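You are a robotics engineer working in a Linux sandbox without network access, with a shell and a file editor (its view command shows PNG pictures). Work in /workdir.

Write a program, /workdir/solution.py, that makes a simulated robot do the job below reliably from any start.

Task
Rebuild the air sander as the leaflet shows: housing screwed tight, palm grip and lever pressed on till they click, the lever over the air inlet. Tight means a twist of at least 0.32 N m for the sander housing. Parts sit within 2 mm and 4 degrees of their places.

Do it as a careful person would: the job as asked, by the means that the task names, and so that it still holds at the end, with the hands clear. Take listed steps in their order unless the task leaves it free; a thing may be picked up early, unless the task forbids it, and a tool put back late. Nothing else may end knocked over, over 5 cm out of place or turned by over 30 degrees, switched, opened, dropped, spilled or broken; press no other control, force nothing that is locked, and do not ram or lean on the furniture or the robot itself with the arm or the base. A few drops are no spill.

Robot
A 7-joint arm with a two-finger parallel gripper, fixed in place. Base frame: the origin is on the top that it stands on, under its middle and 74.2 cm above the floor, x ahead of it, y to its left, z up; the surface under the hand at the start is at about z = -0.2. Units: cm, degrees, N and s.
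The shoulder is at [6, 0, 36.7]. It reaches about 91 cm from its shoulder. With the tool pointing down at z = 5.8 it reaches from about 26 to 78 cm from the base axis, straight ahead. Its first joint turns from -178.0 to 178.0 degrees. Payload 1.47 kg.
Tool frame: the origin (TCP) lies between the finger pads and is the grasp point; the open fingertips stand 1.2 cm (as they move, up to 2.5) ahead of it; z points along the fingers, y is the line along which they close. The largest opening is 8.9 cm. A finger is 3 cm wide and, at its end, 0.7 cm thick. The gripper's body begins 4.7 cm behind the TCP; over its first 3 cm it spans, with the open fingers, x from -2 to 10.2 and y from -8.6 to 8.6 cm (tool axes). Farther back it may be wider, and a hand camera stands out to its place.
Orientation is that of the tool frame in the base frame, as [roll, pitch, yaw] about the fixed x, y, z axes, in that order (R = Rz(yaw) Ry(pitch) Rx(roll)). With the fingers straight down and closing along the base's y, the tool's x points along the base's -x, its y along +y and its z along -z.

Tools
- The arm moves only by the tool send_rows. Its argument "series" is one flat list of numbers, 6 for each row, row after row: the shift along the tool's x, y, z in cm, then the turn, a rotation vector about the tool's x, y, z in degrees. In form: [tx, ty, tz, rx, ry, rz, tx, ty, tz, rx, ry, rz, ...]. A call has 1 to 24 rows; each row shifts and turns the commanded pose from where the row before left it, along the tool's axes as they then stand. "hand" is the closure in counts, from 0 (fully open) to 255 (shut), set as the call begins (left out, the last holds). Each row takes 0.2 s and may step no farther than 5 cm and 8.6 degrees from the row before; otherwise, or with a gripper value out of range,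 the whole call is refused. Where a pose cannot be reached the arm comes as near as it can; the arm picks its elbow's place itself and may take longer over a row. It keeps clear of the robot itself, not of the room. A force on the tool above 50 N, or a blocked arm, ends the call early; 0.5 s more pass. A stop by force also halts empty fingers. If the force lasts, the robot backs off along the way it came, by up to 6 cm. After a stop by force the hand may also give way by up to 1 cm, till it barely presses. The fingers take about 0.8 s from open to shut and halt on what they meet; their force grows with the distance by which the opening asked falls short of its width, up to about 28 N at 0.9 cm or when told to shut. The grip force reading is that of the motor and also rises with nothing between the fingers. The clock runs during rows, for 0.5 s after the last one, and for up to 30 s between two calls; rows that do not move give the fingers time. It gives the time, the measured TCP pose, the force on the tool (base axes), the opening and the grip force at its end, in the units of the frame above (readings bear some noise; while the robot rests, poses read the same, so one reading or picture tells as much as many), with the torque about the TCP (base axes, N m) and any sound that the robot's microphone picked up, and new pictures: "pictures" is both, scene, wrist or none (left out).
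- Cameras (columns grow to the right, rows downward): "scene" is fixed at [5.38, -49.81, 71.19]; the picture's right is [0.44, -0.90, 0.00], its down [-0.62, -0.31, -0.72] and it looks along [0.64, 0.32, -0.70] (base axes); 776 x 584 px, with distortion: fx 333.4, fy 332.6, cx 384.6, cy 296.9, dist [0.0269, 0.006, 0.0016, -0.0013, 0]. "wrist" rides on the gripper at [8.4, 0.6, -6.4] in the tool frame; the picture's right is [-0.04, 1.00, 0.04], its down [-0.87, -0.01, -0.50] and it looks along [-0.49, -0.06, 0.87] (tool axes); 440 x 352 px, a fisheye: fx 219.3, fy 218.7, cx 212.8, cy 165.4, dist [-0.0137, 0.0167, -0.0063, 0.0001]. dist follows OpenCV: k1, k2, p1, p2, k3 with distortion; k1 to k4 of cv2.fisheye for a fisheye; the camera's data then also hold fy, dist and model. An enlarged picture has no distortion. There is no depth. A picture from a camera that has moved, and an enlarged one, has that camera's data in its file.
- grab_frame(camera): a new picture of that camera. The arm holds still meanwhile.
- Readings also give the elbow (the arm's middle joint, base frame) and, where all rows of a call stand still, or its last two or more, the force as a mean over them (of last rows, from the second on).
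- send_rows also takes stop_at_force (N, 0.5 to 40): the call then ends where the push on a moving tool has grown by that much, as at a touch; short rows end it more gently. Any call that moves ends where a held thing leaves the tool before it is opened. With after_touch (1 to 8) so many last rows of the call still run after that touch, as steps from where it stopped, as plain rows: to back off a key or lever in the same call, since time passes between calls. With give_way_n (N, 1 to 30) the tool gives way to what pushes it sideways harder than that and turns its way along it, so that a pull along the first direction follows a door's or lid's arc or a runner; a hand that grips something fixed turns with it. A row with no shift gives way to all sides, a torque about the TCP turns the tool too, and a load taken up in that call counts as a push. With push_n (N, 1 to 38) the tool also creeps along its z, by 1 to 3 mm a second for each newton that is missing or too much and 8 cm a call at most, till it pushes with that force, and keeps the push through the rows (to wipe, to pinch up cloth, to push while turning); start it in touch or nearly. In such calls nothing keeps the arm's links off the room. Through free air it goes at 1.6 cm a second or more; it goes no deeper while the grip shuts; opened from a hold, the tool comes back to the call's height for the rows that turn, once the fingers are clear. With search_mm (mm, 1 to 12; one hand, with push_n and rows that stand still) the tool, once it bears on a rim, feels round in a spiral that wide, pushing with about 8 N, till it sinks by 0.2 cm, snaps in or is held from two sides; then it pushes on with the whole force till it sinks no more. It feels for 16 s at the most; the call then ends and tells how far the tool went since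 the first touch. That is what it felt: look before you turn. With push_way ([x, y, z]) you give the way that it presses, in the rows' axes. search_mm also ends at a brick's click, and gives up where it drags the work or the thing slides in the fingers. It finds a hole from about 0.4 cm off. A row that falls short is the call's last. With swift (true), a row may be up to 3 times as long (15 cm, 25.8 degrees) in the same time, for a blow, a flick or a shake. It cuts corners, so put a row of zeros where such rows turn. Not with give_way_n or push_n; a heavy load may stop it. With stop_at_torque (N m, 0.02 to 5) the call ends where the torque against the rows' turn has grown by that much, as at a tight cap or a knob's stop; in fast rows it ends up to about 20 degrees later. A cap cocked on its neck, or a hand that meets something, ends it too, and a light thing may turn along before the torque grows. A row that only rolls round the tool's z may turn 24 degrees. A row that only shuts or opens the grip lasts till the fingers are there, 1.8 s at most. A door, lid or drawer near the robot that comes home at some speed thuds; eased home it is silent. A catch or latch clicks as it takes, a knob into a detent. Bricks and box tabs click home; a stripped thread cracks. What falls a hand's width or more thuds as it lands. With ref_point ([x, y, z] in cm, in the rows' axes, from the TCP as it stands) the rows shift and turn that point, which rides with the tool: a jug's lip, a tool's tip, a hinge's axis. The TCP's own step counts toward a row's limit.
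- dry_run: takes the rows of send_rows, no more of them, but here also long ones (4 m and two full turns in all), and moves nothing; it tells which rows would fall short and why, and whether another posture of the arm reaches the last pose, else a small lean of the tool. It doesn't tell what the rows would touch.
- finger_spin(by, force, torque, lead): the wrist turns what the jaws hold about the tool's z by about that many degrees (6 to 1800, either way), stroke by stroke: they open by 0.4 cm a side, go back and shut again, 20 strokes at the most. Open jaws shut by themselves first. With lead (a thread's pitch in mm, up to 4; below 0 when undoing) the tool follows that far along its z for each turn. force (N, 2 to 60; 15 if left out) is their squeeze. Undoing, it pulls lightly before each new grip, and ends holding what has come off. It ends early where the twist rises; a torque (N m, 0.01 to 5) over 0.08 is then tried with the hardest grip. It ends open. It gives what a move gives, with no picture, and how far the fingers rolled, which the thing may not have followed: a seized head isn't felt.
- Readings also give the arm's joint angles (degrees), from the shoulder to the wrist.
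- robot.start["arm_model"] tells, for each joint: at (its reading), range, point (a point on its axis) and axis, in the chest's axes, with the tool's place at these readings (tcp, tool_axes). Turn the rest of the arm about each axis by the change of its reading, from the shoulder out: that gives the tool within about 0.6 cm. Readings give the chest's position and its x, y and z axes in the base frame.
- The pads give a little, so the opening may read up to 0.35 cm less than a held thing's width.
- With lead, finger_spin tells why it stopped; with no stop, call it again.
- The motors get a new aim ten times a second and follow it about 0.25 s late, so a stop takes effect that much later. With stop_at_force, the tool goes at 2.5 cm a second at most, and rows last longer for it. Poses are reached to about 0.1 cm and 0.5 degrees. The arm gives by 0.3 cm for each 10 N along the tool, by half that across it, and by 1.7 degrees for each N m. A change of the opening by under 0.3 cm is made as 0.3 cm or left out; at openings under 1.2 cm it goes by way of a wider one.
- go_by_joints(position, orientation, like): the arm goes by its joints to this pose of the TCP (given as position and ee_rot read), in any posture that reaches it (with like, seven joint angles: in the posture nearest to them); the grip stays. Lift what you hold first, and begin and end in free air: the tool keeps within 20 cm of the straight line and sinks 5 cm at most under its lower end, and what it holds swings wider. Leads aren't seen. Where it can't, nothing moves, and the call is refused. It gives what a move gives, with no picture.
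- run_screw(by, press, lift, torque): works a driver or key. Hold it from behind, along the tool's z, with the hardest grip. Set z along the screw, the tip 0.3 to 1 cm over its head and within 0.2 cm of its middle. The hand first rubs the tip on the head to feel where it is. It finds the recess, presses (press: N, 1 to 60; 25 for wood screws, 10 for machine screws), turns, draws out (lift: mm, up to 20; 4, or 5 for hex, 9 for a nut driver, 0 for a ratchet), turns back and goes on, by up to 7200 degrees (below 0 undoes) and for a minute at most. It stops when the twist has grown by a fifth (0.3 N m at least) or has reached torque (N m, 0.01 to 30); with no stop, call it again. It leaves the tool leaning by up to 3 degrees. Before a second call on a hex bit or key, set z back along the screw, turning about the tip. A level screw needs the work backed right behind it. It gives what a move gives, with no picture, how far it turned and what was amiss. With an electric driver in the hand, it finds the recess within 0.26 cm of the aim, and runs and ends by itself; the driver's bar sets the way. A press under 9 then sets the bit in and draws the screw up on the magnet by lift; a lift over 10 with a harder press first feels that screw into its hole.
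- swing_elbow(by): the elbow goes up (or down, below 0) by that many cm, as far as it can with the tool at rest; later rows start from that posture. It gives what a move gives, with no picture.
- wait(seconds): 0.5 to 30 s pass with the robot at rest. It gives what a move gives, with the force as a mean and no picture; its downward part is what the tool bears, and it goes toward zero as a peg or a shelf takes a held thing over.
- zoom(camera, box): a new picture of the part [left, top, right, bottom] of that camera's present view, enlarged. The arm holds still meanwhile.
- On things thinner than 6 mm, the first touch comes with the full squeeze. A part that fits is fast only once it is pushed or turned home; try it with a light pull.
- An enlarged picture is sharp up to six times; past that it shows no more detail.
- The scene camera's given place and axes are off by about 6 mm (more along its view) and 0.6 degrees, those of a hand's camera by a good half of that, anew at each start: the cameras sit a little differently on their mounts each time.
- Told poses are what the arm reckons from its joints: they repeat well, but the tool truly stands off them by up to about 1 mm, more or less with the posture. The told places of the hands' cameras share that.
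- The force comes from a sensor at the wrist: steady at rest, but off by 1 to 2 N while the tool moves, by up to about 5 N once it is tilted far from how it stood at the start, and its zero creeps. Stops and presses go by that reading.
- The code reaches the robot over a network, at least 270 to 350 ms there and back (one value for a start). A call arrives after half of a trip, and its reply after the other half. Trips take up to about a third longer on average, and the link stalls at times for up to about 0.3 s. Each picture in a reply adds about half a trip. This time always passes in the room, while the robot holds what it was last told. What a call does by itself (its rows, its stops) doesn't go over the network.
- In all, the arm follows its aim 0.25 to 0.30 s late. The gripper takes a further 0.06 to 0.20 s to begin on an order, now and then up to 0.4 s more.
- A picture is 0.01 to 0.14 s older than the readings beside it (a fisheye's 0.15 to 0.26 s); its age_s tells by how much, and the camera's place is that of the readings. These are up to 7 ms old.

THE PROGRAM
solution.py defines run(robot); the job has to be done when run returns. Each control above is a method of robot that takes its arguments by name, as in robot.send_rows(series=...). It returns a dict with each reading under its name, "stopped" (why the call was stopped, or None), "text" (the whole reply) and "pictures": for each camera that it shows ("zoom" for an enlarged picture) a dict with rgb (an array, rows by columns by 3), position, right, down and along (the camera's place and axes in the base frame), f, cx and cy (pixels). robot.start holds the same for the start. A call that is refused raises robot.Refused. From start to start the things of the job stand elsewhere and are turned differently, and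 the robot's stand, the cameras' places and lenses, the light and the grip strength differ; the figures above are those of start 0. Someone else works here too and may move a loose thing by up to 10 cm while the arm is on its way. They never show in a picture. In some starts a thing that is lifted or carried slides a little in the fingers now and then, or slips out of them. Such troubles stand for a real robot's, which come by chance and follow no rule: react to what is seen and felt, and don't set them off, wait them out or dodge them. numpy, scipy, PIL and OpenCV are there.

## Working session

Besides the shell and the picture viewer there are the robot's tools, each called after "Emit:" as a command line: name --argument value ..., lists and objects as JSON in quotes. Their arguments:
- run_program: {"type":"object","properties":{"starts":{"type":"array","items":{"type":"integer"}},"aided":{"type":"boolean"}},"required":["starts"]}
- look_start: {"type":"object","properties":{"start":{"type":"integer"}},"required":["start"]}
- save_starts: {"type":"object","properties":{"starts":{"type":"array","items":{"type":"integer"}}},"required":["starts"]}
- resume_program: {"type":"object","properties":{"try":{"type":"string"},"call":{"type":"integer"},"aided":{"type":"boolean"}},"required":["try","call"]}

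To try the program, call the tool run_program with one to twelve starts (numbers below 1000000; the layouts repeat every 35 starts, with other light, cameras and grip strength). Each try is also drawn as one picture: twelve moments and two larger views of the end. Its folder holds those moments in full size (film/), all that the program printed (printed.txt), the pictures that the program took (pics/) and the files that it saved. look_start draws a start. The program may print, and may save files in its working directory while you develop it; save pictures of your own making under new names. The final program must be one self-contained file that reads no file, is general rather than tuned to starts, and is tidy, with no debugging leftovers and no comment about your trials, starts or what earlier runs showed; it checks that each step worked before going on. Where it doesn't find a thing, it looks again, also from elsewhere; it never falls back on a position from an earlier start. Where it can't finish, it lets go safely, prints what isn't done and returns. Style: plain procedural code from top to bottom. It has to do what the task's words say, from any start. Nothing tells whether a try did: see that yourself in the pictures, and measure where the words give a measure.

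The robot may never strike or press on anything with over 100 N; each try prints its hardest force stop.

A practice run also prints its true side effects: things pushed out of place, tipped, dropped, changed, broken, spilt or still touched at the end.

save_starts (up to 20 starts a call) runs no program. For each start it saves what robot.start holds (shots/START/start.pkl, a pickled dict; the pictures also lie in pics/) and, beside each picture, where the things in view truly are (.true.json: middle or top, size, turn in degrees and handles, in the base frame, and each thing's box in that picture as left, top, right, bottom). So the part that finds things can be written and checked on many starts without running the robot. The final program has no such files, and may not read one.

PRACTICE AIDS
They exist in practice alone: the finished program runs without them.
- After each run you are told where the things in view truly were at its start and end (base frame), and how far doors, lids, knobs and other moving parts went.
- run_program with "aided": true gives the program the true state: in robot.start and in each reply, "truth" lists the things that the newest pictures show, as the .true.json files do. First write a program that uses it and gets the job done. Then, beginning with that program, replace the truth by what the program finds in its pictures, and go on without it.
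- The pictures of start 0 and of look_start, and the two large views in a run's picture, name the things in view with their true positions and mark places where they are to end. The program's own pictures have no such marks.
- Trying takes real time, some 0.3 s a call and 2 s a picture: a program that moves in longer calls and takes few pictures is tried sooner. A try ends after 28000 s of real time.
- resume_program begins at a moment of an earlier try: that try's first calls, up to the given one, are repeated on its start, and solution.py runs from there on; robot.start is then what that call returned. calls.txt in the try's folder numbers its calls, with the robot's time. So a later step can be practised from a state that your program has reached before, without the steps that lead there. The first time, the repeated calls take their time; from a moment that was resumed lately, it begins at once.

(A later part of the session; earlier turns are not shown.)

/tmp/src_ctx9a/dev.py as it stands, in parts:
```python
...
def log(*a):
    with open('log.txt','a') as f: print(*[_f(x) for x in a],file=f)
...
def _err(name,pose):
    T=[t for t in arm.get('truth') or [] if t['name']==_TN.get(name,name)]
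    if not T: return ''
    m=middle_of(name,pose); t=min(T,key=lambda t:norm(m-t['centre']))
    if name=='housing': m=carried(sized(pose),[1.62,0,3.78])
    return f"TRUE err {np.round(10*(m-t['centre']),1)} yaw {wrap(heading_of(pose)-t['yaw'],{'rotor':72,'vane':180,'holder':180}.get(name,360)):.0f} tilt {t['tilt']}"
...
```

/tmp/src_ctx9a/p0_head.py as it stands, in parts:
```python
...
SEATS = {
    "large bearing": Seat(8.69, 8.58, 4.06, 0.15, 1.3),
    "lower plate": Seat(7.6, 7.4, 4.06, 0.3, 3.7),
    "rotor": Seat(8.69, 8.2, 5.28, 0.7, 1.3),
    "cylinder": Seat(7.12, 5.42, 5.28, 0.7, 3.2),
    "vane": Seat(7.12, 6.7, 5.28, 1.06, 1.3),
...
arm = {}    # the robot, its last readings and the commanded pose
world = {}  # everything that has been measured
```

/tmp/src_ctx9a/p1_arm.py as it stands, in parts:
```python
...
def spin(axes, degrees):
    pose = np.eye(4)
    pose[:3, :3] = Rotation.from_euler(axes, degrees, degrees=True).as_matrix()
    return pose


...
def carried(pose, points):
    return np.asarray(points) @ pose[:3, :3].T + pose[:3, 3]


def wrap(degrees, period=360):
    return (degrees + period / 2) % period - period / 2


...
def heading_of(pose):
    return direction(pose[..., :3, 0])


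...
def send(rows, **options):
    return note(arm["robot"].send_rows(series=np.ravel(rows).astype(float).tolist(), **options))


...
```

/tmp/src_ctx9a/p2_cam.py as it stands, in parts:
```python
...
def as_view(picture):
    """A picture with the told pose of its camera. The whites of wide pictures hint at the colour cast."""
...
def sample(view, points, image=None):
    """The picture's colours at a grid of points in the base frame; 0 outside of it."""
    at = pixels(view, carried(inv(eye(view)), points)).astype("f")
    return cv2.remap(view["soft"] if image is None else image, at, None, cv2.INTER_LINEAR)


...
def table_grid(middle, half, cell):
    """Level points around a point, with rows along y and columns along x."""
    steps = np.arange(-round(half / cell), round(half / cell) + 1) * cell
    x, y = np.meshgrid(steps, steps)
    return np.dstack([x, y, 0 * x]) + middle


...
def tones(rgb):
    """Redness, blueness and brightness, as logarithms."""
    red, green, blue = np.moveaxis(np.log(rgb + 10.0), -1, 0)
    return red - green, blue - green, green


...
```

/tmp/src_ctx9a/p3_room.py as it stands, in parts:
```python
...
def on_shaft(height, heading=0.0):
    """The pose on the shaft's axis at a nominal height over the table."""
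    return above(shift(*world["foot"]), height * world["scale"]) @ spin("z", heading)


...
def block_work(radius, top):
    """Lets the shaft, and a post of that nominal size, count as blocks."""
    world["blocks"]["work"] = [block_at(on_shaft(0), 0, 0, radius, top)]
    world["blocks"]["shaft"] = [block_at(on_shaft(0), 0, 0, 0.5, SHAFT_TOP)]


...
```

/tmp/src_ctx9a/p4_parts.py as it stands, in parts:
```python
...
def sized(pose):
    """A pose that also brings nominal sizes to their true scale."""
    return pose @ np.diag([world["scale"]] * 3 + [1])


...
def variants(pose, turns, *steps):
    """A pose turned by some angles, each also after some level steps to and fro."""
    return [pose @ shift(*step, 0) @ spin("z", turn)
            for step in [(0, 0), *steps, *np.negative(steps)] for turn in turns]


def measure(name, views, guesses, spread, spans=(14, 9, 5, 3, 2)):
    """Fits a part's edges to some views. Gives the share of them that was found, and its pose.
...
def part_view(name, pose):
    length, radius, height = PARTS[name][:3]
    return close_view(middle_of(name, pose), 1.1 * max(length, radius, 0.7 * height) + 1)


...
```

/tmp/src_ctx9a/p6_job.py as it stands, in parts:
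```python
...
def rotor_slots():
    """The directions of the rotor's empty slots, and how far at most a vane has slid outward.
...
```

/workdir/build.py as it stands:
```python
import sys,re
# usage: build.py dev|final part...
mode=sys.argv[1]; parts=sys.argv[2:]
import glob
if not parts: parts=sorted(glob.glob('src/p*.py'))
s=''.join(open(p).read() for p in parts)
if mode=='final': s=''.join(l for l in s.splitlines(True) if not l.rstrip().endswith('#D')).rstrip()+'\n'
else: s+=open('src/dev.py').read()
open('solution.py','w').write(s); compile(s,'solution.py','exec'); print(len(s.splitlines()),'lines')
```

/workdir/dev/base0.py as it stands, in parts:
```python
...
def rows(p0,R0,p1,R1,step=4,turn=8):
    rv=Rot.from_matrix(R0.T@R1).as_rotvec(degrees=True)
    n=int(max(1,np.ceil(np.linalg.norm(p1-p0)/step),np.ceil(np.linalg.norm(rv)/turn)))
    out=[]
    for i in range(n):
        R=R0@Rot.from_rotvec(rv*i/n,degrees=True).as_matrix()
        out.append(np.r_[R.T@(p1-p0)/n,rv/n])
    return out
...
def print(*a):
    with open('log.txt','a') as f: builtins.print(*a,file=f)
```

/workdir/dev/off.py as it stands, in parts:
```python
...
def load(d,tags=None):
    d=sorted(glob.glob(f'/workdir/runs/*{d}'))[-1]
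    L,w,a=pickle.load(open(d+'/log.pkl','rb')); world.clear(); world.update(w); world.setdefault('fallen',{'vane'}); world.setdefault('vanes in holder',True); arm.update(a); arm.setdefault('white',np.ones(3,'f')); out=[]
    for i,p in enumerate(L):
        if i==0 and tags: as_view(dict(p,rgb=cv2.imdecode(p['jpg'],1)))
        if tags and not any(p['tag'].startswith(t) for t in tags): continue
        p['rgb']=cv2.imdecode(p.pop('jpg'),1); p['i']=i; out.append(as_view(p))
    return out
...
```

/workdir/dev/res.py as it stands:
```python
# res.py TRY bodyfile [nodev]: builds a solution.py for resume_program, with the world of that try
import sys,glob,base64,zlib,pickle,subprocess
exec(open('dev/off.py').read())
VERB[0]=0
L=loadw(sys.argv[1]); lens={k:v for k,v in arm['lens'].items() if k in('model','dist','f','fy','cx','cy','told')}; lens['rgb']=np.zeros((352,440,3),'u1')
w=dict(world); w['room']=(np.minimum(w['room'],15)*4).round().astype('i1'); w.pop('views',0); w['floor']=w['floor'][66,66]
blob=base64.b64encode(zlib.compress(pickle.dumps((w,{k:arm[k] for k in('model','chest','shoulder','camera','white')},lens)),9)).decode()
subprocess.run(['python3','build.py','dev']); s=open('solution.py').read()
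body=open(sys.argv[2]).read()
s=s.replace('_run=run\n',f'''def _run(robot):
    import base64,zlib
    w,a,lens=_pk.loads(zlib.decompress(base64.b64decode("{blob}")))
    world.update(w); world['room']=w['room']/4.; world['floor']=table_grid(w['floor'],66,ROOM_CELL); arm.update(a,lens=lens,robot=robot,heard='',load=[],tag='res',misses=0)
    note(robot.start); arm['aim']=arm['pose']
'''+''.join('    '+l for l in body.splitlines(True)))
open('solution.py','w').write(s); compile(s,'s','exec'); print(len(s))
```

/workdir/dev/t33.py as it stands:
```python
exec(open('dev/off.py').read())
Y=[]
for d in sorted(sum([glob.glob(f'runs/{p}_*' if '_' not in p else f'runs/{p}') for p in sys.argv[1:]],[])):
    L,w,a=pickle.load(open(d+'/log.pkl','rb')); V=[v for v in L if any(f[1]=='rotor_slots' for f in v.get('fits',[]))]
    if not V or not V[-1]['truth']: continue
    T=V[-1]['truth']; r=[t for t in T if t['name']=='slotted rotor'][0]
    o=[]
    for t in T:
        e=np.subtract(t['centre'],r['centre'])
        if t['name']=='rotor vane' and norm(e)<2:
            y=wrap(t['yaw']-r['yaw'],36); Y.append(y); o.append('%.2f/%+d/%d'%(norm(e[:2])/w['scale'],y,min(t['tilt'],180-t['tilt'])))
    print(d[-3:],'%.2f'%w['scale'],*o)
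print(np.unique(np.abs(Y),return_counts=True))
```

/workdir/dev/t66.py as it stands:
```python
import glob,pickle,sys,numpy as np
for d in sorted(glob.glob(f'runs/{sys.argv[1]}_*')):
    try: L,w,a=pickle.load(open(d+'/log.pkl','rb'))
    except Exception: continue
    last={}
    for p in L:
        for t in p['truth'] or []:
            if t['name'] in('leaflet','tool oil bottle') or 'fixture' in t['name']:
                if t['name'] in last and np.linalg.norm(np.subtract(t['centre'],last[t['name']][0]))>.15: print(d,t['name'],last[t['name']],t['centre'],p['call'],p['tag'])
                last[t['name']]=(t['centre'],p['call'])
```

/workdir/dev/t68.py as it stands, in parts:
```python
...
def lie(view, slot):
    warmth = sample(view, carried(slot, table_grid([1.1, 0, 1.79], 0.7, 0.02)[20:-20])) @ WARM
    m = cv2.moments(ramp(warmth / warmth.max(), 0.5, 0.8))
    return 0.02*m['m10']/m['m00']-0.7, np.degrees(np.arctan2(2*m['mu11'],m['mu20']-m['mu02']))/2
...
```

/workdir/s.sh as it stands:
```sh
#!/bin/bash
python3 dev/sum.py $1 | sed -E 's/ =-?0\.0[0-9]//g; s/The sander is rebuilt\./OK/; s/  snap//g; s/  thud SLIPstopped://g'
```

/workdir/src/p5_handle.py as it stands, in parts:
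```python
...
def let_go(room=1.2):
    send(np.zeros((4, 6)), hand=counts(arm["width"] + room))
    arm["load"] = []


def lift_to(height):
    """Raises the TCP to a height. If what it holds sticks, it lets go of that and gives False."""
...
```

Emit:
run_program --starts '[419,420,421,422,423,424,425,426,427,428,429,430]' --aided true

```text
start 419: the program ran to its end; ended at 1281 s after 785 calls; force stops 0; side effects: none; picture: runs/059_start419/film.png
truly, at the start (base frame, cm): large bearing middle [32.5, -45.9, 0.3], turned -95.0 degrees; lower end plate middle [47.6, -50.4, 0.6], turned 24.0 degrees; slotted rotor middle [56.7, -23.7, 0.8], turned -167.0 degrees; motor cylinder middle [3.3, -30.3, 0.8], turned 165.0 degrees; rotor vane middle [63.9, -43.2, 1.2], turned 74.0 degrees; rotor vane middle [61.2, -42.2, 1.2], turned 70.0 degrees; rotor vane middle [58.5, -41.3, 1.2], turned 70.0 degrees; rotor vane middle [55.8, -40.3, 1.2], turned 70.0 degrees; rotor vane middle [53.1, -39.3, 1.2], turned -105.0 degrees; upper end plate middle [37.9, -25.4, 0.5], turned -52.0 degrees; small bearing middle [48.5, -22.5, 0.3], turned -23.0 degrees; sander housing middle [26.6, -34.0, 1.9], turned -81.0 degrees; palm grip middle [61.0, -16.5, 0.5], turned -162.0 degrees; throttle lever middle [30.3, -19.9, 0.3], turned 179.0 degrees; supply box middle [-8.0, -66.7, 3.5], turned -166.0 degrees
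truly, at the end (base frame, cm): sander housing middle [40.6, -33.0, 7.2], turned 104.0 degrees; palm grip middle [41.0, -34.6, 9.9], turned 168.0 degrees; throttle lever middle [40.7, -33.1, 11.1], turned 104.0 degrees; vane holder middle [58.7, -41.4, 0.4], turned 160.0 degrees
The sander is rebuilt.

start 420: the program ran to its end; ended at 1346 s after 795 calls; force stops 0; side effects: none; picture: runs/059_start420/film.png
truly, at the start (base frame, cm): large bearing middle [41.4, -14.1, 0.2], turned 55.0 degrees; lower end plate middle [57.4, -1.3, 0.5], turned 33.0 degrees; slotted rotor middle [58.3, -21.7, 0.7], turned -159.0 degrees; motor cylinder middle [23.9, 4.6, 0.7], turned 123.0 degrees; rotor vane middle [26.9, -7.9, 1.1], turned 93.0 degrees; rotor vane middle [29.7, -8.1, 1.1], turned -94.0 degrees; rotor vane middle [32.6, -8.3, 1.1], turned -94.0 degrees; rotor vane middle [35.4, -8.5, 1.1], turned 86.0 degrees; rotor vane middle [38.2, -8.7, 1.1], turned -94.0 degrees; upper end plate middle [50.8, -3.8, 0.4], turned 165.0 degrees; small bearing middle [55.0, -26.3, 0.2], turned 3.0 degrees; sander housing middle [78.3, 1.1, 1.8], turned -5.0 degrees; palm grip middle [43.9, -37.5, 0.4], turned -58.0 degrees; throttle lever middle [69.5, -21.7, 0.3], turned 37.0 degrees; leaflet middle [69.7, 19.1, 12.4], turned -6.0 degrees; tool oil bottle middle [12.2, 32.9, 10.6], turned -6.0 degrees
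truly, at the end (base frame, cm): sander housing middle [54.2, -14.3, 7.0], turned -157.0 degrees; palm grip middle [55.8, -13.6, 9.7], turned -26.0 degrees; throttle lever middle [54.4, -14.2, 10.8], turned -157.0 degrees; vane holder middle [32.8, -8.3, 0.3], turned -4.0 degrees
The sander is rebuilt.

start 421: the program ran to its end; ended at 1331 s after 769 calls; force stops 1, the hardest at 50 N; side effects: none; picture: runs/059_start421/film.png
truly, at the start (base frame, cm): large bearing middle [36.2, -9.6, -0.4], turned -148.0 degrees; lower end plate middle [67.7, -24.7, 0.0], turned -16.0 degrees; slotted rotor middle [29.7, -13.2, 0.1], turned -84.0 degrees; motor cylinder middle [26.5, -38.0, 0.2], turned -26.0 degrees; upper end plate middle [64.1, -13.9, -0.2], turned -134.0 degrees; small bearing middle [44.0, -11.7, -0.4], turned 107.0 degrees; sander housing middle [50.7, -39.9, 1.3], turned -42.0 degrees; palm grip middle [75.4, -12.6, -0.2], turned -112.0 degrees; throttle lever middle [29.9, -21.8, -0.3], turned -180.0 degrees; leaflet middle [43.1, -58.4, 11.9], turned -178.0 degrees
truly, at the end (base frame, cm): sander housing middle [50.6, -23.2, 6.8], turned 141.0 degrees; palm grip middle [51.9, -24.3, 9.6], turned -130.0 degrees; throttle lever middle [50.7, -23.3, 10.8], turned 141.0 degrees; vane holder middle [66.0, -38.8, -0.3], turned 150.0 degrees
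The sander is rebuilt.

start 422: the program ran to its end; ended at 1503 s after 838 calls; force stops 0; side effects: none; picture: runs/059_start422/film.png
truly, at the start (base frame, cm): large bearing middle [55.3, -18.2, 0.4], turned -5.0 degrees; lower end plate middle [51.9, -11.4, 0.8], turned 161.0 degrees; slotted rotor middle [41.0, -40.8, 1.0], turned 81.0 degrees; motor cylinder middle [60.9, -11.1, 1.0], turned 90.0 degrees; rotor vane middle [73.4, -29.6, 1.3], turned 105.0 degrees; rotor vane middle [70.6, -30.4, 1.3], turned 105.0 degrees; rotor vane middle [67.8, -31.1, 1.3], turned 105.0 degrees; rotor vane middle [64.9, -31.9, 1.3], turned 105.0 degrees; rotor vane middle [62.1, -32.7, 1.3], turned -72.0 degrees; upper end plate middle [38.4, -35.9, 0.6], turned 111.0 degrees; small bearing middle [56.5, -40.1, 0.4], turned 34.0 degrees; sander housing middle [35.1, -19.1, 2.1], turned -47.0 degrees; palm grip middle [67.5, -22.6, 0.6], turned 60.0 degrees; throttle lever middle [23.9, -28.6, 0.5], turned -153.0 degrees
truly, at the end (base frame, cm): sander housing middle [48.3, -25.7, 7.5], turned 165.0 degrees; palm grip middle [50.0, -26.2, 10.3], turned 56.0 degrees; throttle lever middle [48.4, -25.8, 11.5], turned 165.0 degrees; vane holder middle [67.8, -31.1, 0.5], turned -165.0 degrees
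The sander is rebuilt.

start 423: the program ran to its end; ended at 1226 s after 732 calls; force stops 0; side effects: none; picture: runs/059_start423/film.png
truly, at the start (base frame, cm): large bearing middle [69.4, -5.5, -0.2], turned 29.0 degrees; lower end plate middle [50.9, -0.2, 0.1], turned -72.0 degrees; slotted rotor middle [32.4, 0.6, 0.3], turned 115.0 degrees; motor cylinder middle [37.6, 8.1, 0.3], turned -8.0 degrees; rotor vane middle [33.9, 19.7, 0.7], turned -99.0 degrees; rotor vane middle [36.8, 19.3, 0.7], turned -99.0 degrees; rotor vane middle [39.7, 18.8, 0.7], turned -99.0 degrees; rotor vane middle [42.7, 18.4, 0.7], turned 79.0 degrees; rotor vane middle [45.6, 17.9, 0.7], turned -99.0 degrees; upper end plate middle [69.5, 8.0, 0.0], turned 136.0 degrees; small bearing middle [50.7, 30.2, -0.2], turned 128.0 degrees; sander housing middle [62.0, 23.6, 1.5], turned -144.0 degrees; palm grip middle [31.7, 27.4, 0.0], turned 156.0 degrees; throttle lever middle [78.3, 22.5, -0.1], turned 5.0 degrees; vane holder middle [39.7, 18.8, -0.1], turned -9.0 degrees
truly, at the end (base frame, cm): sander housing middle [59.5, 10.3, 7.0], turned -39.0 degrees; palm grip middle [58.1, 11.4, 9.7], turned 74.0 degrees; throttle lever middle [59.4, 10.4, 10.9], turned -39.0 degrees; vane holder middle [39.8, 18.8, -0.1], turned -9.0 degrees
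The sander is rebuilt.

start 424: the program ran to its end; ended at 1424 s after 817 calls; force stops 0; side effects: none; picture: runs/059_start424/film.png
truly, at the start (base frame, cm): large bearing middle [65.3, 52.7, 0.3], turned 65.0 degrees; lower end plate middle [23.4, 30.8, 0.6], turned -16.0 degrees; slotted rotor middle [43.4, 40.7, 0.8], turned -148.0 degrees; motor cylinder middle [48.1, 46.7, 0.8], turned -12.0 degrees; rotor vane middle [24.0, 15.4, 1.2], turned -34.0 degrees; rotor vane middle [25.5, 18.0, 1.2], turned 150.0 degrees; rotor vane middle [26.9, 20.5, 1.2], turned -32.0 degrees; rotor vane middle [28.4, 23.1, 1.2], turned 154.0 degrees; rotor vane middle [29.9, 25.6, 1.2], turned 157.0 degrees; upper end plate middle [36.4, 30.9, 0.5], turned -38.0 degrees; small bearing middle [53.9, 25.3, 0.3], turned 72.0 degrees; sander housing middle [76.6, 44.9, 2.0], turned -141.0 degrees; palm grip middle [44.0, 20.7, 0.5], turned 175.0 degrees; throttle lever middle [62.7, 39.0, 0.4], turned 49.0 degrees
truly, at the end (base frame, cm): sander housing middle [49.0, 33.6, 7.4], turned 48.0 degrees; palm grip middle [47.8, 32.4, 10.1], turned -165.0 degrees; throttle lever middle [48.9, 33.5, 11.3], turned 48.0 degrees; vane holder middle [27.0, 20.6, 0.4], turned 60.0 degrees
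The sander is rebuilt.

start 425: the program ran to its end; ended at 1552 s after 901 calls; force stops 0; side effects: none; picture: runs/059_start425/film.png
truly, at the start (base frame, cm): large bearing middle [31.2, 43.4, -0.2], turned 136.0 degrees; lower end plate middle [48.0, 55.8, 0.2], turned -143.0 degrees; slotted rotor middle [55.7, 40.9, 0.3], turned -34.0 degrees; motor cylinder middle [29.2, 53.7, 0.4], turned 157.0 degrees; rotor vane middle [16.3, 28.8, 0.7], turned -51.0 degrees; rotor vane middle [18.5, 30.6, 0.7], turned 131.0 degrees; rotor vane middle [20.7, 32.4, 0.7], turned 129.0 degrees; rotor vane middle [22.9, 34.1, 0.7], turned -51.0 degrees; rotor vane middle [25.1, 35.9, 0.7], turned -51.0 degrees; upper end plate middle [64.2, 23.3, 0.0], turned -17.0 degrees; small bearing middle [32.9, 15.8, -0.2], turned 133.0 degrees; sander housing middle [43.0, 45.5, 1.6], turned -70.0 degrees; palm grip middle [39.2, 20.9, 0.0], turned 100.0 degrees; throttle lever middle [66.8, 48.8, -0.1], turned 33.0 degrees
truly, at the end (base frame, cm): sander housing middle [45.0, 37.7, 6.7], turned 16.0 degrees; palm grip middle [43.4, 37.2, 9.3], turned 103.0 degrees; throttle lever middle [44.9, 37.7, 10.4], turned 16.0 degrees; vane holder middle [20.6, 32.3, -0.1], turned 39.0 degrees
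The sander is rebuilt.

start 426: the program ran to its end; ended at 1417 s after 840 calls; force stops 0; side effects: none; picture: runs/059_start426/film.png
truly, at the start (base frame, cm): large bearing middle [53.9, 27.7, -0.3], turned 96.0 degrees; lower end plate middle [38.0, 53.5, 0.1], turned 121.0 degrees; slotted rotor middle [24.6, 15.9, 0.3], turned -170.0 degrees; motor cylinder middle [33.4, 40.6, 0.3], turned 145.0 degrees; rotor vane middle [23.7, 22.5, 0.6], turned -19.0 degrees; rotor vane middle [24.8, 25.3, 0.6], turned -21.0 degrees; rotor vane middle [25.8, 28.0, 0.6], turned 152.0 degrees; rotor vane middle [26.9, 30.7, 0.6], turned -21.0 degrees; rotor vane middle [28.0, 33.5, 0.6], turned 152.0 degrees; upper end plate middle [38.4, 13.8, -0.1], turned 144.0 degrees; small bearing middle [39.4, 25.8, -0.3], turned -121.0 degrees; sander housing middle [54.2, 48.5, 1.4], turned 51.0 degrees; palm grip middle [78.3, 33.2, -0.1], turned 171.0 degrees; throttle lever middle [62.2, 41.3, -0.2], turned 17.0 degrees; vane holder middle [25.8, 28.0, -0.2], turned 69.0 degrees
truly, at the end (base frame, cm): sander housing middle [43.1, 38.2, 6.8], turned 114.0 degrees; palm grip middle [43.8, 36.6, 9.6], turned 176.0 degrees; throttle lever middle [43.1, 38.0, 10.8], turned 113.0 degrees; vane holder middle [25.8, 28.0, -0.2], turned 69.0 degrees
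The sander is rebuilt.

start 427: the program ran to its end; ended at 1383 s after 785 calls; force stops 0; side effects: none; picture: runs/059_start427/film.png
truly, at the start (base frame, cm): large bearing middle [40.9, 25.2, 0.4], turned -79.0 degrees; lower end plate middle [54.2, 42.5, 0.8], turned -130.0 degrees; slotted rotor middle [28.0, 47.9, 0.9], turned 140.0 degrees; motor cylinder middle [27.5, 21.2, 1.0], turned -98.0 degrees; rotor vane middle [18.6, 22.7, 1.3], turned 158.0 degrees; rotor vane middle [19.7, 25.3, 1.3], turned -24.0 degrees; rotor vane middle [20.9, 27.9, 1.3], turned -31.0 degrees; rotor vane middle [22.1, 30.5, 1.3], turned 150.0 degrees; rotor vane middle [23.3, 33.1, 1.3], turned 161.0 degrees; upper end plate middle [36.3, 49.8, 0.6], turned -158.0 degrees; small bearing middle [63.5, 46.8, 0.4], turned -78.0 degrees; sander housing middle [43.2, 62.7, 2.1], turned 163.0 degrees; palm grip middle [17.1, 48.4, 0.6], turned -122.0 degrees; throttle lever middle [54.9, 55.0, 0.5], turned 34.0 degrees
truly, at the end (base frame, cm): sander housing middle [36.4, 38.9, 7.3], turned 105.0 degrees; palm grip middle [36.8, 37.3, 10.0], turned -143.0 degrees; throttle lever middle [36.4, 38.7, 11.2], turned 105.0 degrees; vane holder middle [20.9, 27.9, 0.5], turned 66.0 degrees
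The sander is rebuilt.

start 428: the program ran to its end; ended at 1429 s after 815 calls; force stops 0; side effects: none; picture: runs/059_start428/film.png
truly, at the start (base frame, cm): large bearing middle [58.5, 31.4, 0.4], turned 87.0 degrees; lower end plate middle [46.6, 19.7, 0.7], turned 155.0 degrees; slotted rotor middle [43.2, 44.8, 0.9], turned -25.0 degrees; motor cylinder middle [36.5, 22.1, 0.9], turned 11.0 degrees; upper end plate middle [31.3, 50.0, 0.5], turned -45.0 degrees; small bearing middle [19.9, 35.1, 0.4], turned -159.0 degrees; sander housing middle [48.2, 29.6, 2.1], turned -72.0 degrees; palm grip middle [66.9, 52.9, 0.5], turned -39.0 degrees; throttle lever middle [46.9, 52.5, 0.4], turned 55.0 degrees; leaflet middle [9.7, 53.6, 13.4], turned 47.0 degrees; tool oil bottle middle [-21.7, 27.3, 11.2], turned 52.0 degrees
truly, at the end (base frame, cm): sander housing middle [38.3, 35.9, 7.6], turned 142.0 degrees; palm grip middle [39.7, 34.9, 10.3], turned -35.0 degrees; throttle lever middle [38.4, 35.9, 11.5], turned 141.0 degrees; vane holder middle [23.8, 19.6, 0.5], turned 24.0 degrees; leaflet middle [9.7, 53.6, 13.4], turned 47.0 degrees
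The sander is rebuilt.

start 429: the program ran to its end; ended at 1426 s after 806 calls; force stops 0; side effects: none; picture: runs/059_start429/film.png
truly, at the start (base frame, cm): large bearing middle [34.5, -13.8, 0.2], turned 117.0 degrees; lower end plate middle [44.0, 13.2, 0.5], turned -13.0 degrees; slotted rotor middle [40.5, -22.6, 0.7], turned -47.0 degrees; motor cylinder middle [51.9, -21.4, 0.7], turned 73.0 degrees; rotor vane middle [25.0, 11.6, 1.1], turned 60.0 degrees; rotor vane middle [27.5, 10.3, 1.1], turned 60.0 degrees; rotor vane middle [30.0, 9.0, 1.1], turned 66.0 degrees; rotor vane middle [32.6, 7.7, 1.1], turned 56.0 degrees; rotor vane middle [35.1, 6.4, 1.1], turned -110.0 degrees; upper end plate middle [28.1, -5.8, 0.4], turned 117.0 degrees; small bearing middle [79.0, -12.6, 0.2], turned -72.0 degrees; sander housing middle [68.0, 2.8, 1.8], turned -124.0 degrees; palm grip middle [35.8, -6.5, 0.4], turned -107.0 degrees; throttle lever middle [68.0, -9.3, 0.3], turned 37.0 degrees; vane holder middle [30.0, 9.0, 0.3], turned -27.0 degrees; leaflet middle [55.2, 27.5, 13.2], turned -9.0 degrees
truly, at the end (base frame, cm): sander housing middle [51.5, -5.6, 7.0], turned -34.0 degrees; palm grip middle [50.2, -4.7, 9.7], turned -90.0 degrees; throttle lever middle [51.4, -5.5, 10.8], turned -34.0 degrees; vane holder middle [30.1, 9.1, 0.3], turned -27.0 degrees; leaflet middle [55.2, 27.5, 13.2], turned -9.0 degrees
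The sander is rebuilt.

start 430: the program ran to its end; ended at 1360 s after 798 calls; force stops 0; side effects: none; picture: runs/059_start430/film.png
truly, at the start (base frame, cm): large bearing middle [39.1, 57.3, 0.3], turned -28.0 degrees; lower end plate middle [44.6, 69.2, 0.6], turned -168.0 degrees; slotted rotor middle [26.5, 18.6, 0.8], turned 126.0 degrees; motor cylinder middle [66.4, 54.9, 0.8], turned -154.0 degrees; rotor vane middle [18.1, 33.7, 1.2], turned -32.0 degrees; rotor vane middle [19.7, 36.3, 1.2], turned 147.0 degrees; rotor vane middle [21.4, 38.8, 1.2], turned -32.0 degrees; rotor vane middle [23.0, 41.4, 1.2], turned -32.0 degrees; rotor vane middle [24.6, 44.0, 1.2], turned 146.0 degrees; upper end plate middle [49.7, 36.7, 0.5], turned -83.0 degrees; small bearing middle [22.8, 24.3, 0.3], turned 150.0 degrees; sander housing middle [68.4, 37.4, 2.1], turned -70.0 degrees; palm grip middle [48.5, 51.0, 0.5], turned -174.0 degrees; throttle lever middle [47.6, 57.7, 0.4], turned 14.0 degrees; vane holder middle [21.4, 38.8, 0.4], turned 58.0 degrees; leaflet middle [15.4, 54.9, 13.1], turned 49.0 degrees
truly, at the end (base frame, cm): sander housing middle [38.8, 41.1, 7.7], turned -93.0 degrees; palm grip middle [38.8, 42.8, 10.5], turned -151.0 degrees; throttle lever middle [38.8, 41.2, 11.7], turned -93.0 degrees; leaflet middle [15.4, 54.9, 13.1], turned 49.0 degrees; vane holder middle [21.4, 38.8, 0.4], turned 58.0 degrees
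The sander is rebuilt.
```

```bash
cd /workdir && ./s.sh 059; python3 dev/t33.py 059 | tail -1; python3 dev/t68.py 059; python3 dev/t66.py 059 | tail -5; grep -h "^slots" runs/059_*/log.txt | awk '{print $NF}' | sort -n | tail -8 | tr '\n' ' '
```

```text
419 L34 OK REF#33|LB i|LEP i|R i|C i|V i i i i mv0 i|UEP i|SB i|H tip i 0.450|PG i SLIP#702 =-0.10|L i|E mv3
420 L0 OK |LB i|LEP i|R i|C mv20 i|V i i i i mv0 i|UEP i|SB i|H tip i 0.490|PG i|L i|E mv3
421 L1 OK |LB i|LEP i|R i|C i|V i i mv10 i i i|UEP feel 8.190 i|SB i F50#527|H tip i 0.500|PG i|L feel 10.920 i|E mv11
422 L2 OK |LB i|LEP SLIP#149 lost i|R i|C i|V i i i i mv2 i|UEP feel 8.290 i|SB i|H tip SLIP#592 lost s s tip i 0.450|PG i SLIP#758|L feel 10.870 i|E mv1
423 L3 OK |LB i|LEP i|R i|C i|V i i i i i|UEP i|SB i|H tip i 0.480|PG i|L mv10 i|E
424 L4 OK |LB mv30 i|LEP i|R i|C i|V i i i i mv0 i|UEP feel 8.190 i|SB i|H mv45 tip i 0.450|PG i|L feel 10.850 i|E mv4
425 L5 OK |LB i SLIP#127|LEP gone i|R i|C i|V i i SLIP#342 lost i i i|UEP SLIP#471 lost tip high i|SB i SLIP#641|H mv11 tip i 0.470|PG i|L mv20 feel 11.020 i|E
426 L6 OK |LB i|LEP i|R i|C i|V i i SLIP#333 lost mv12 tip i i i|UEP i|SB i|H tip i 0.450|PG mv30 i|L i|E
427 L7 OK |LB i|LEP i|R i|C i|V i i i i i|UEP i|SB mv10 i|H mv10 tip i 0.460|PG i|L mv10 i|E
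428 L8 OK |LB i|LEP i|R feel 8.480 i|C i|V i i i mv1 i i|UEP feel 8.210 i|SB i|H mv0 tip i 0.490|PG mv30 i SLIP#739|L feel 10.860 i|E mv3
429 L9 OK |LB i|LEP i|R i|C i|V i i i i mv2 i|UEP mv10 i|SB mv10 i|H tip i 0.450|PG i|L feel 10.900 i|E mv3
430 L10 OK |LB i|LEP mv30 i|R i|C mv40 i|V i i i i i|UEP i|SB i SLIP#551 =0.13|H tip i 0.480|PG nogrip i|L feel 10.800 i|E
(array([0., 1., 2., 3., 4., 5.]), array([16, 26, 13,  3,  1,  1]))
108 -0.1344467644495764 0.5990764303372865 [0.441 1.062 1.343 2.14 ] -0.003676079631095393 0.30238599183453124 0.5003663823694128
[[422.0, -5.0, -4.3], [426.0, 4.0, 2.9]]
0.096 0.113 0.115 0.129 0.154 0.162 0.165 0.179 
```

```bash
cd /workdir && awk '/===== small/,/===== housing/' runs/059_start430/log.txt | grep -E "^press|RESULT|^insert|heard|in hand" | cut -c1-190; echo; awk '/===== palm/,/===== lever/' runs/059_start419/log.txt | grep -E "^press|RESULT|^insert" | cut -c1-120; echo; awk '/===== vanes/,/===== upper/' runs/059_start422/log.txt | tail -32 | cut -c1-150; cat > dev/t70.py <<'E'
exec(open('dev/t68.py').read().split('R=[]')[0])
for d in sorted(sum([glob.glob(f'runs/{p}_*' if '_' not in p else f'runs/{p}') for p in sys.argv[2:]],[])):
    try: L,w,a=pickle.load(open(d+'/log.pkl','rb'))
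    except Exception: continue
    world.update(w); arm.update(a); order=[]; rows=[]
    for p in [v for v in L if any(f[1]=='rotor_slots' for f in v.get('fits',[]))]:
        v=as_view(dict(p,rgb=cv2.imdecode(p['jpg'],1))); P=p['fits'][0][4]
        if rows: P=P@spin('z',72*round(wrap(rows[-1][0]-heading_of(P))/72))
        S=[sized(P@spin('z',72*k)) for k in range(5)]
        for k in range(5):
            if k not in order and tones(sample(v,carried(S[k],table_grid([1.25,0,1.79],.1,.05))).mean((0,1)))[0]>.25: order.append(k)
        rows.append((heading_of(P),[round(lie(v,S[k])[1],1) for k in order]))
    way=[l.split()[-1] for l in open(d+'/log.txt') if l.startswith('bed')][-1:]
    print(d[-3:],*[x[:-4] for x in way],' | '.join('%.0f: '%h+' '.join('%+.1f'%y for y in Y) for h,Y in rows[-int(sys.argv[1]):]))
E
python3 dev/t70.py 2 058 059
```

```text
in hand small bearing 0.999 d [ 0.3 -0.9  0.1] axis [-0.  -0.1] TRUE err [ 0.4 -0.2  1. ] yaw -141 tilt 0
insert small bearing 8.482 (0, 0)
press small bearing 0.801 [ 0.1 -0.6  0.5]
press small bearing 0.801 [-1.7 -2.8  5.9]
press small bearing 0.765 [-1.3 -2.9  9.8]
press small bearing 0.664 [-2.2 -3.5 12.6]
press small bearing 0.609 [-3.6 -5.  17.6]
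press small bearing 0.600 [-3.6 -5.9 22.2]
press small bearing 0.536 [-4.3 -6.2 25.9]
press small bearing 0.408 [-3.5 -6.3 27. ]
press small bearing 0.135 [-1.9 -4.8 25.8]
press small bearing 0.135 [-3.5 -6.3 32.3]
press small bearing 0.135 [-4.9 -7.4 37.3]
press small bearing 0.126 [-4.8 -7.7 41.6]
RESULT small bearing 0.126 

insert palm grip 9.259 (0, 0)
press palm grip 0.120 [-0.3 -0.5  0.6]
press palm grip 0.111 [-1.5  0.1  5.9]
press palm grip 0.111 [-2.5  2.4 11.7]
press palm grip 0.101 [-4.9  4.9 18.1]
press palm grip 0.091 [-6.2  5.6 23.6]
press palm grip 0.081 [-6.6  5.6 28.5]
press palm grip 0.072 [-7.   5.8 31.8]
press palm grip -0.103 [-4.4  5.7 34.2]
RESULT palm grip -0.103 : snap

#443 744.6 send [64.43, -11.48, 5.02] F [0.1, 0.1, 0.0] Tz 0.000 w 0.280  
#444 746.9 send [64.42, -11.51, 8.34] F [-0.1, 0.1, -0.1] Tz 0.000 w 0.280 {'stop_at_force': 10} 
travel [ 52.278 -25.912  14.743] ends [2.353 1.809] gap 1.609 via 0
#445 749.7 go_b [52.27, -25.91, 14.79] F [-0.3, 0.0, -0.1] Tz 0.010 w 0.280 [-30  26   0 114   0  40 146] 
#446 751.8 send [52.27, -25.91, 12.14] F [0.1, -0.1, -0.1] Tz 0.010 w 0.280 {'stop_at_force': 5} 
#447 753.0 send [52.31, -25.94, 11.84] F [-0.3, 0.0, -0.2] Tz 0.010 w 0.280 {'stop_at_force': 5} 
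#448 754.4 send [52.27, -25.91, 11.26] F [-0.4, 0.1, 0.0] Tz 0.010 w 0.280 {'stop_at_force': 5} 
lined up [-0.004 -0.02   0.523]
#449 756.2 send [52.27, -25.9, 10.35] F [-0.3, -0.1, -0.1] Tz 0.010 w 0.280 {'stop_at_force': 4} 
#450 757.9 send [52.28, -25.9, 9.96] F [-0.4, 0.0, 0.3] Tz 0.000 w 0.280 {'stop_at_force': 3} stopped in row 4: TOUCH
insert vane 6.140 (0, 0)
#451 759.2 send [52.16, -25.95, 9.95] F [-0.1, 0.0, 0.0] Tz 0.000 w 0.280  
#452 760.4 send [52.18, -25.95, 9.95] F [-0.5, -0.2, 0.1] Tz 0.010 w 0.280  
#453 762.6 send [52.07, -25.43, 10.0] F [0.5, -0.4, -0.3] Tz 0.020 w 0.280 {'ref_point': [2.1743403038011664, 0.031545888606249406, 0.0]} 
#454 764.5 send [52.14, -25.59, 9.98] F [-0.5, 0.6, 0.1] Tz 0.000 w 0.280 {'ref_point': [2.1743403038011664, 0.031545888606249406, 0.0]} 
#455 765.6 send [52.15, -25.58, 9.99] F [-0.3, -0.1, -0.1] Tz 0.000 w 0.280  
bed 4.758 1.000
#456 766.8 send [52.12, -25.68, 9.99] F [0.3, 1.4, 0.2] Tz -0.020 w 0.280  
bed 0.412 1.000
bed 0.412 1.000
bed 0.412 1.000
bed 0.412 1.000
#457 768.5 send [52.1, -25.72, 10.01] F [-0.3, 0.2, 0.2] Tz 0.000 w 0.800 {'hand': 230} 
#458 770.0 send [52.09, -25.74, 11.19] F [-0.1, 0.0, -0.3] Tz 0.000 w 0.800  
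#459 772.5 send [52.07, -25.75, 14.81] F [-0.3, 0.0, -0.1] Tz 0.000 w 0.800 {'stop_at_force': 10} 
#460 774.6 send [52.06, -25.74, 14.77] F [-0.4, 0.0, -0.1] Tz 0.010 w 8.890 {'hand': 0} 
travel [ 44.741 -22.142  15.523] ends [6.08  8.112] gap 2.000 via 0
#461 778.4 go_b [44.78, -22.1, 15.52] F [-0.5, 1.0, -0.2] Tz -0.020 w 8.890 [-32   8   2 149  -3   5   4] 
#462 779.9 wait [44.78, -22.11, 15.51] F [-0.5, 1.0, -0.1] Tz -0.030 w 8.890  
#463 pic 78 zoom vanes
slots 0.839 10.115 [-0.237 -0.323  0.   ] [0.838 0.842 0.865 0.841 0.828] -0.017 0.056
===== upper end plate
407 -1 23: -0.5 -1.1 +2.0 -1.3 | 12: -0.8 -0.8 -0.2 -1.0 +1.3
408 1 66: +0.0 -1.6 -1.4 -0.3 | 73: +0.6 +1.1 +0.5 +1.2 +0.5
409 1 65: -0.6 -1.2 -1.7 +0.3 | 73: +0.3 +0.9 +1.0 +1.5 +0.3
410 -1 41: -1.8 -2.2 -2.3 -2.3 -0.2 | 33: -2.0 -2.4 -0.7 -3.1 -1.2
411 -1 26: +2.3 +1.6 +0.9 -2.8 | 16: +2.9 +2.3 +0.6 +1.6 -0.1
412 1 16: +0.1 -0.6 -0.9 +0.2 | 24: -0.1 +0.3 -0.6 +0.3 +0.6
413 -1 5: -2.6 -2.4 -3.4 -0.2 | 1: -1.3 -1.6 -1.7 -1.8 +1.4
414 -1 9: -1.5 -0.7 -0.2 +1.0 | 0: +0.4 +0.4 +1.0 +0.6 +0.2
415 -1 45: -0.7 -1.8 -0.8 +0.2 | 40: +0.1 -0.4 -1.1 -0.2 +0.4
416 -1 54: -0.7 -1.9 -1.7 -1.2 | 43: +0.5 -0.3 -0.3 -1.1 +1.0
417 -1 -2: -0.5 -0.2 -1.7 -1.0 -0.1 | -6: -1.2 -1.0 -1.9 -1.1 -0.6
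418 -1 12: -1.7 +0.3 -0.0 +0.1 | 5: -0.4 -1.2 -0.2 -0.5 +2.2
419 1 62: -0.3 +1.9 +1.0 +0.1 | 73: -0.7 -1.5 +0.4 -0.5 -0.5
420 1 20: +0.8 +0.6 -0.3 +1.1 | 29: +1.1 -1.0 -0.9 +0.1 -2.9
421 1 9: -0.3 -1.0 +0.0 -0.1 | 12: +2.1 +0.6 +1.6 +1.4 +2.6
422 1 4: +1.2 +0.8 -0.1 +0.0 | 10: +0.5 +1.2 -0.6 +0.5 -4.3
423 1 48: -0.2 -1.8 -1.1 -0.1 | 55: -1.1 -0.9 +0.8 -0.1 -1.8
424 -1 5: -1.5 -2.5 +0.0 -0.4 | -2: +0.9 +0.1 +1.0 +0.9 -0.3
425 1 6: -1.5 +1.8 -0.1 +2.8 | 10: -1.2 -0.3 +0.2 +0.9 -2.5
426 1 8: +0.7 -0.2 -0.4 +0.6 | 14: +0.4 +0.8 +0.5 +1.6 +2.9
427 -1 16: +1.1 +1.6 +0.6 -0.5 | 7: +0.9 +1.3 +0.4 +0.4 +2.0
428 1 4: -0.7 +0.8 -0.3 +0.4 | 13: -1.5 -1.2 -1.7 -0.6 +2.1
429 -1 38: -1.5 -1.4 -1.7 -1.7 | 29: -0.3 -0.3 -0.1 -0.0 +0.2
430 1 14: +0.3 +0.5 -0.6 +0.3 | 22: -0.4 -0.3 +0.1 +0.4 +0.3
```

```bash
cd /workdir && awk '/===== small/,/===== housing/' runs/059_start430/log.txt | tail -34 | grep -v ^press | cut -c1-110; grep -h "RESULT small" runs/0{3[5-9],4*,5[89]}_*/log.txt | awk '{printf "%.2f%s\n",$4,$6}' | sort -n | uniq -c | tr '\n' ' '; echo; grep -h "RESULT large" runs/0{3[5-9],4*,5[89]}_*/log.txt | awk '{printf "%.2f%s\n",$4,$6}' | sort -n | uniq -c | tr '\n' ' '; grep RESULT runs/059_start430/log.txt; cat > /tmp/b4.py <<'E'
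block_work(2.4, 7.14)
for _ in range(3):
    rotor = on_shaft(SEATS["rotor"].home, heading_of(arm["pose"]) + 180)
    found, now = measure("rotor", [part_view("rotor", rotor)], variants(rotor,(0,4,-4)), (0.05, 0.05, 0.003, 0.05, 0.05, 20), (7, 4, 3, 2))
    askew = wrap(heading_of(rotor) - heading_of(now), 72); print(found,askew,_err('rotor',now))
    if found > 0.4 and abs(askew) > 1:
        send([[0, 0, 0, 0, 0, 0.7 * askew]])
let_go(0.6); arm['aim']=arm['pose']; lift_to(14.8); rotor_slots()
E
python3 dev/res.py 059_start422 /tmp/b4.py
```

```text
#535 882.7 send [38.82, 42.8, 14.18] F [0.5, -0.2, -0.2] Tz -0.020 w 1.320 {'hand': 218} 
#536 883.8 send [38.83, 42.83, 13.81] F [0.4, -0.3, -0.2] Tz -0.020 w 1.320 {'stop_at_force': 5} 
#537 884.8 send [38.85, 42.78, 13.36] F [0.4, -0.4, -0.2] Tz -0.020 w 1.320 {'stop_at_force': 5} 
#538 885.9 send [38.84, 42.78, 12.88] F [0.2, -0.3, -0.3] Tz -0.010 w 1.320 {'stop_at_force': 5} 
lined up [-0.019  0.229  0.038]
#539 887.3 send [38.86, 42.81, 12.55] F [0.1, -0.6, 0.5] Tz -0.020 w 1.320 {'stop_at_force': 3} stopped in row
#540 888.8 send [38.87, 42.82, 12.55] F [-1.7, -2.8, 5.9] Tz -0.020 w 1.320  
#541 890.3 send [38.89, 42.86, 12.51] F [-1.3, -2.9, 9.8] Tz -0.020 w 1.320  
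#542 891.8 send [38.89, 42.82, 12.4] F [-2.2, -3.5, 12.6] Tz -0.010 w 1.320  
#543 893.2 send [38.88, 42.86, 12.34] F [-3.6, -5.0, 17.6] Tz 0.000 w 1.320  
#544 894.7 send [38.88, 42.85, 12.33] F [-3.6, -5.9, 22.2] Tz 0.000 w 1.360  
#545 896.1 send [38.88, 42.8, 12.26] F [-4.3, -6.2, 25.9] Tz 0.000 w 1.360  
#546 897.6 send [38.87, 42.83, 12.12] F [-3.5, -6.3, 27.0] Tz -0.020 w 1.360  
#547 899.9 send [38.94, 42.79, 11.82] F [-1.9, -4.8, 25.8] Tz 0.010 w 0.990  
#548 901.4 send [38.94, 42.78, 11.82] F [-3.5, -6.3, 32.3] Tz -0.010 w 0.990  
#549 902.9 send [38.94, 42.78, 11.82] F [-4.9, -7.4, 37.3] Tz -0.020 w 0.990  
#550 904.4 send [38.93, 42.78, 11.81] F [-4.8, -7.7, 41.6] Tz -0.010 w 0.990  
#551 906.5 send [38.92, 42.79, 11.85] F [0.7, -0.5, 1.1] Tz -0.020 w 1.250  stopped in row 5: the held thing l
#552 907.8 wait [38.88, 42.83, 11.84] F [0.3, -0.7, 1.0] Tz -0.010 w 1.270  
#553 909.4 send [38.84, 42.88, 14.3] F [0.1, -0.1, -0.2] Tz -0.010 w 1.270  
RESULT small bearing 0.126 
===== housing
      1 -0.41       1 -0.40       1 -0.05       4 -0.03       4 -0.02       9 -0.01       2 -0.00      14 0.00      33 0.01      18 0.02      10 0.03       1 0.03thud       8 0.04       2 0.05       1 0.06       1 0.08       1 0.13 
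      1 -0.08       3 -0.06       1 -0.05      13 -0.04      22 -0.03      34 -0.02       1 -0.02thud      21 -0.01       4 -0.00       8 0.00       5 0.01       1 0.01thud       3 0.02       1 0.03 RESULT large bearing 0.006 
RESULT lower plate 0.025 
RESULT rotor 0.002 
RESULT cylinder -0.002 
RESULT upper plate -0.017 
RESULT small bearing 0.126 
RESULT housing 0.009 0.480
RESULT palm grip -0.010 : snap
RESULT lever -0.020 : snap
1920 lines
3506328
```

Emit:
resume_program --try "059_start422" --call 456 --aided true

```text
start 422: the program ran to its end; ended at 789 s after 15 calls; force stops 0; side effects: none; picture: runs/060_start422/film.png
truly, at the start (base frame, cm): large bearing middle [55.3, -18.2, 0.4], turned -5.0 degrees; lower end plate middle [51.9, -11.4, 0.8], turned 161.0 degrees; slotted rotor middle [41.0, -40.8, 1.0], turned 81.0 degrees; motor cylinder middle [60.9, -11.1, 1.0], turned 90.0 degrees; rotor vane middle [73.4, -29.6, 1.3], turned 105.0 degrees; rotor vane middle [70.6, -30.4, 1.3], turned 105.0 degrees; rotor vane middle [67.8, -31.1, 1.3], turned 105.0 degrees; rotor vane middle [64.9, -31.9, 1.3], turned 105.0 degrees; rotor vane middle [62.1, -32.7, 1.3], turned -72.0 degrees; upper end plate middle [38.4, -35.9, 0.6], turned 111.0 degrees; small bearing middle [56.5, -40.1, 0.4], turned 34.0 degrees; sander housing middle [35.1, -19.1, 2.1], turned -47.0 degrees; palm grip middle [67.5, -22.6, 0.6], turned 60.0 degrees; throttle lever middle [23.9, -28.6, 0.5], turned -153.0 degrees
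truly, at the end (base frame, cm): large bearing middle [50.0, -26.2, 4.8], turned 37.0 degrees; lower end plate middle [50.0, -26.2, 5.1], turned 162.0 degrees; slotted rotor middle [49.9, -26.2, 6.5], turned 81.0 degrees; motor cylinder middle [50.0, -26.2, 6.6], turned 73.0 degrees; rotor vane middle [51.1, -26.0, 6.5], turned 9.0 degrees; rotor vane middle [50.5, -27.2, 6.5], turned -62.0 degrees; rotor vane middle [49.1, -27.0, 6.5], turned -134.0 degrees; rotor vane middle [50.1, -25.0, 6.5], turned 83.0 degrees; rotor vane middle [48.9, -25.7, 6.5], turned -26.0 degrees; upper end plate middle [38.4, -35.9, 0.6], turned 111.0 degrees; small bearing middle [56.5, -40.1, 0.4], turned 34.0 degrees; sander housing middle [35.1, -19.1, 2.1], turned -47.0 degrees; palm grip middle [67.5, -22.6, 0.6], turned 60.0 degrees; throttle lever middle [23.9, -28.6, 0.5], turned -153.0 degrees; vane holder middle [59.0, -14.2, 0.5], turned -165.0 degrees; leaflet middle [43.4, -60.4, 13.4], turned -169.0 degrees
0.6982980700286711 3.7891455060210006 TRUE err [0.8 0.9 0.3] yaw 1 tilt 0
0.6927213746459862 1.6375213248393834 TRUE err [0.6 1.1 0.3] yaw 0 tilt 0
0.7094703257111599 0.21492730993549714 TRUE err [0.8 1.  0.3] yaw 0 tilt 0
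```

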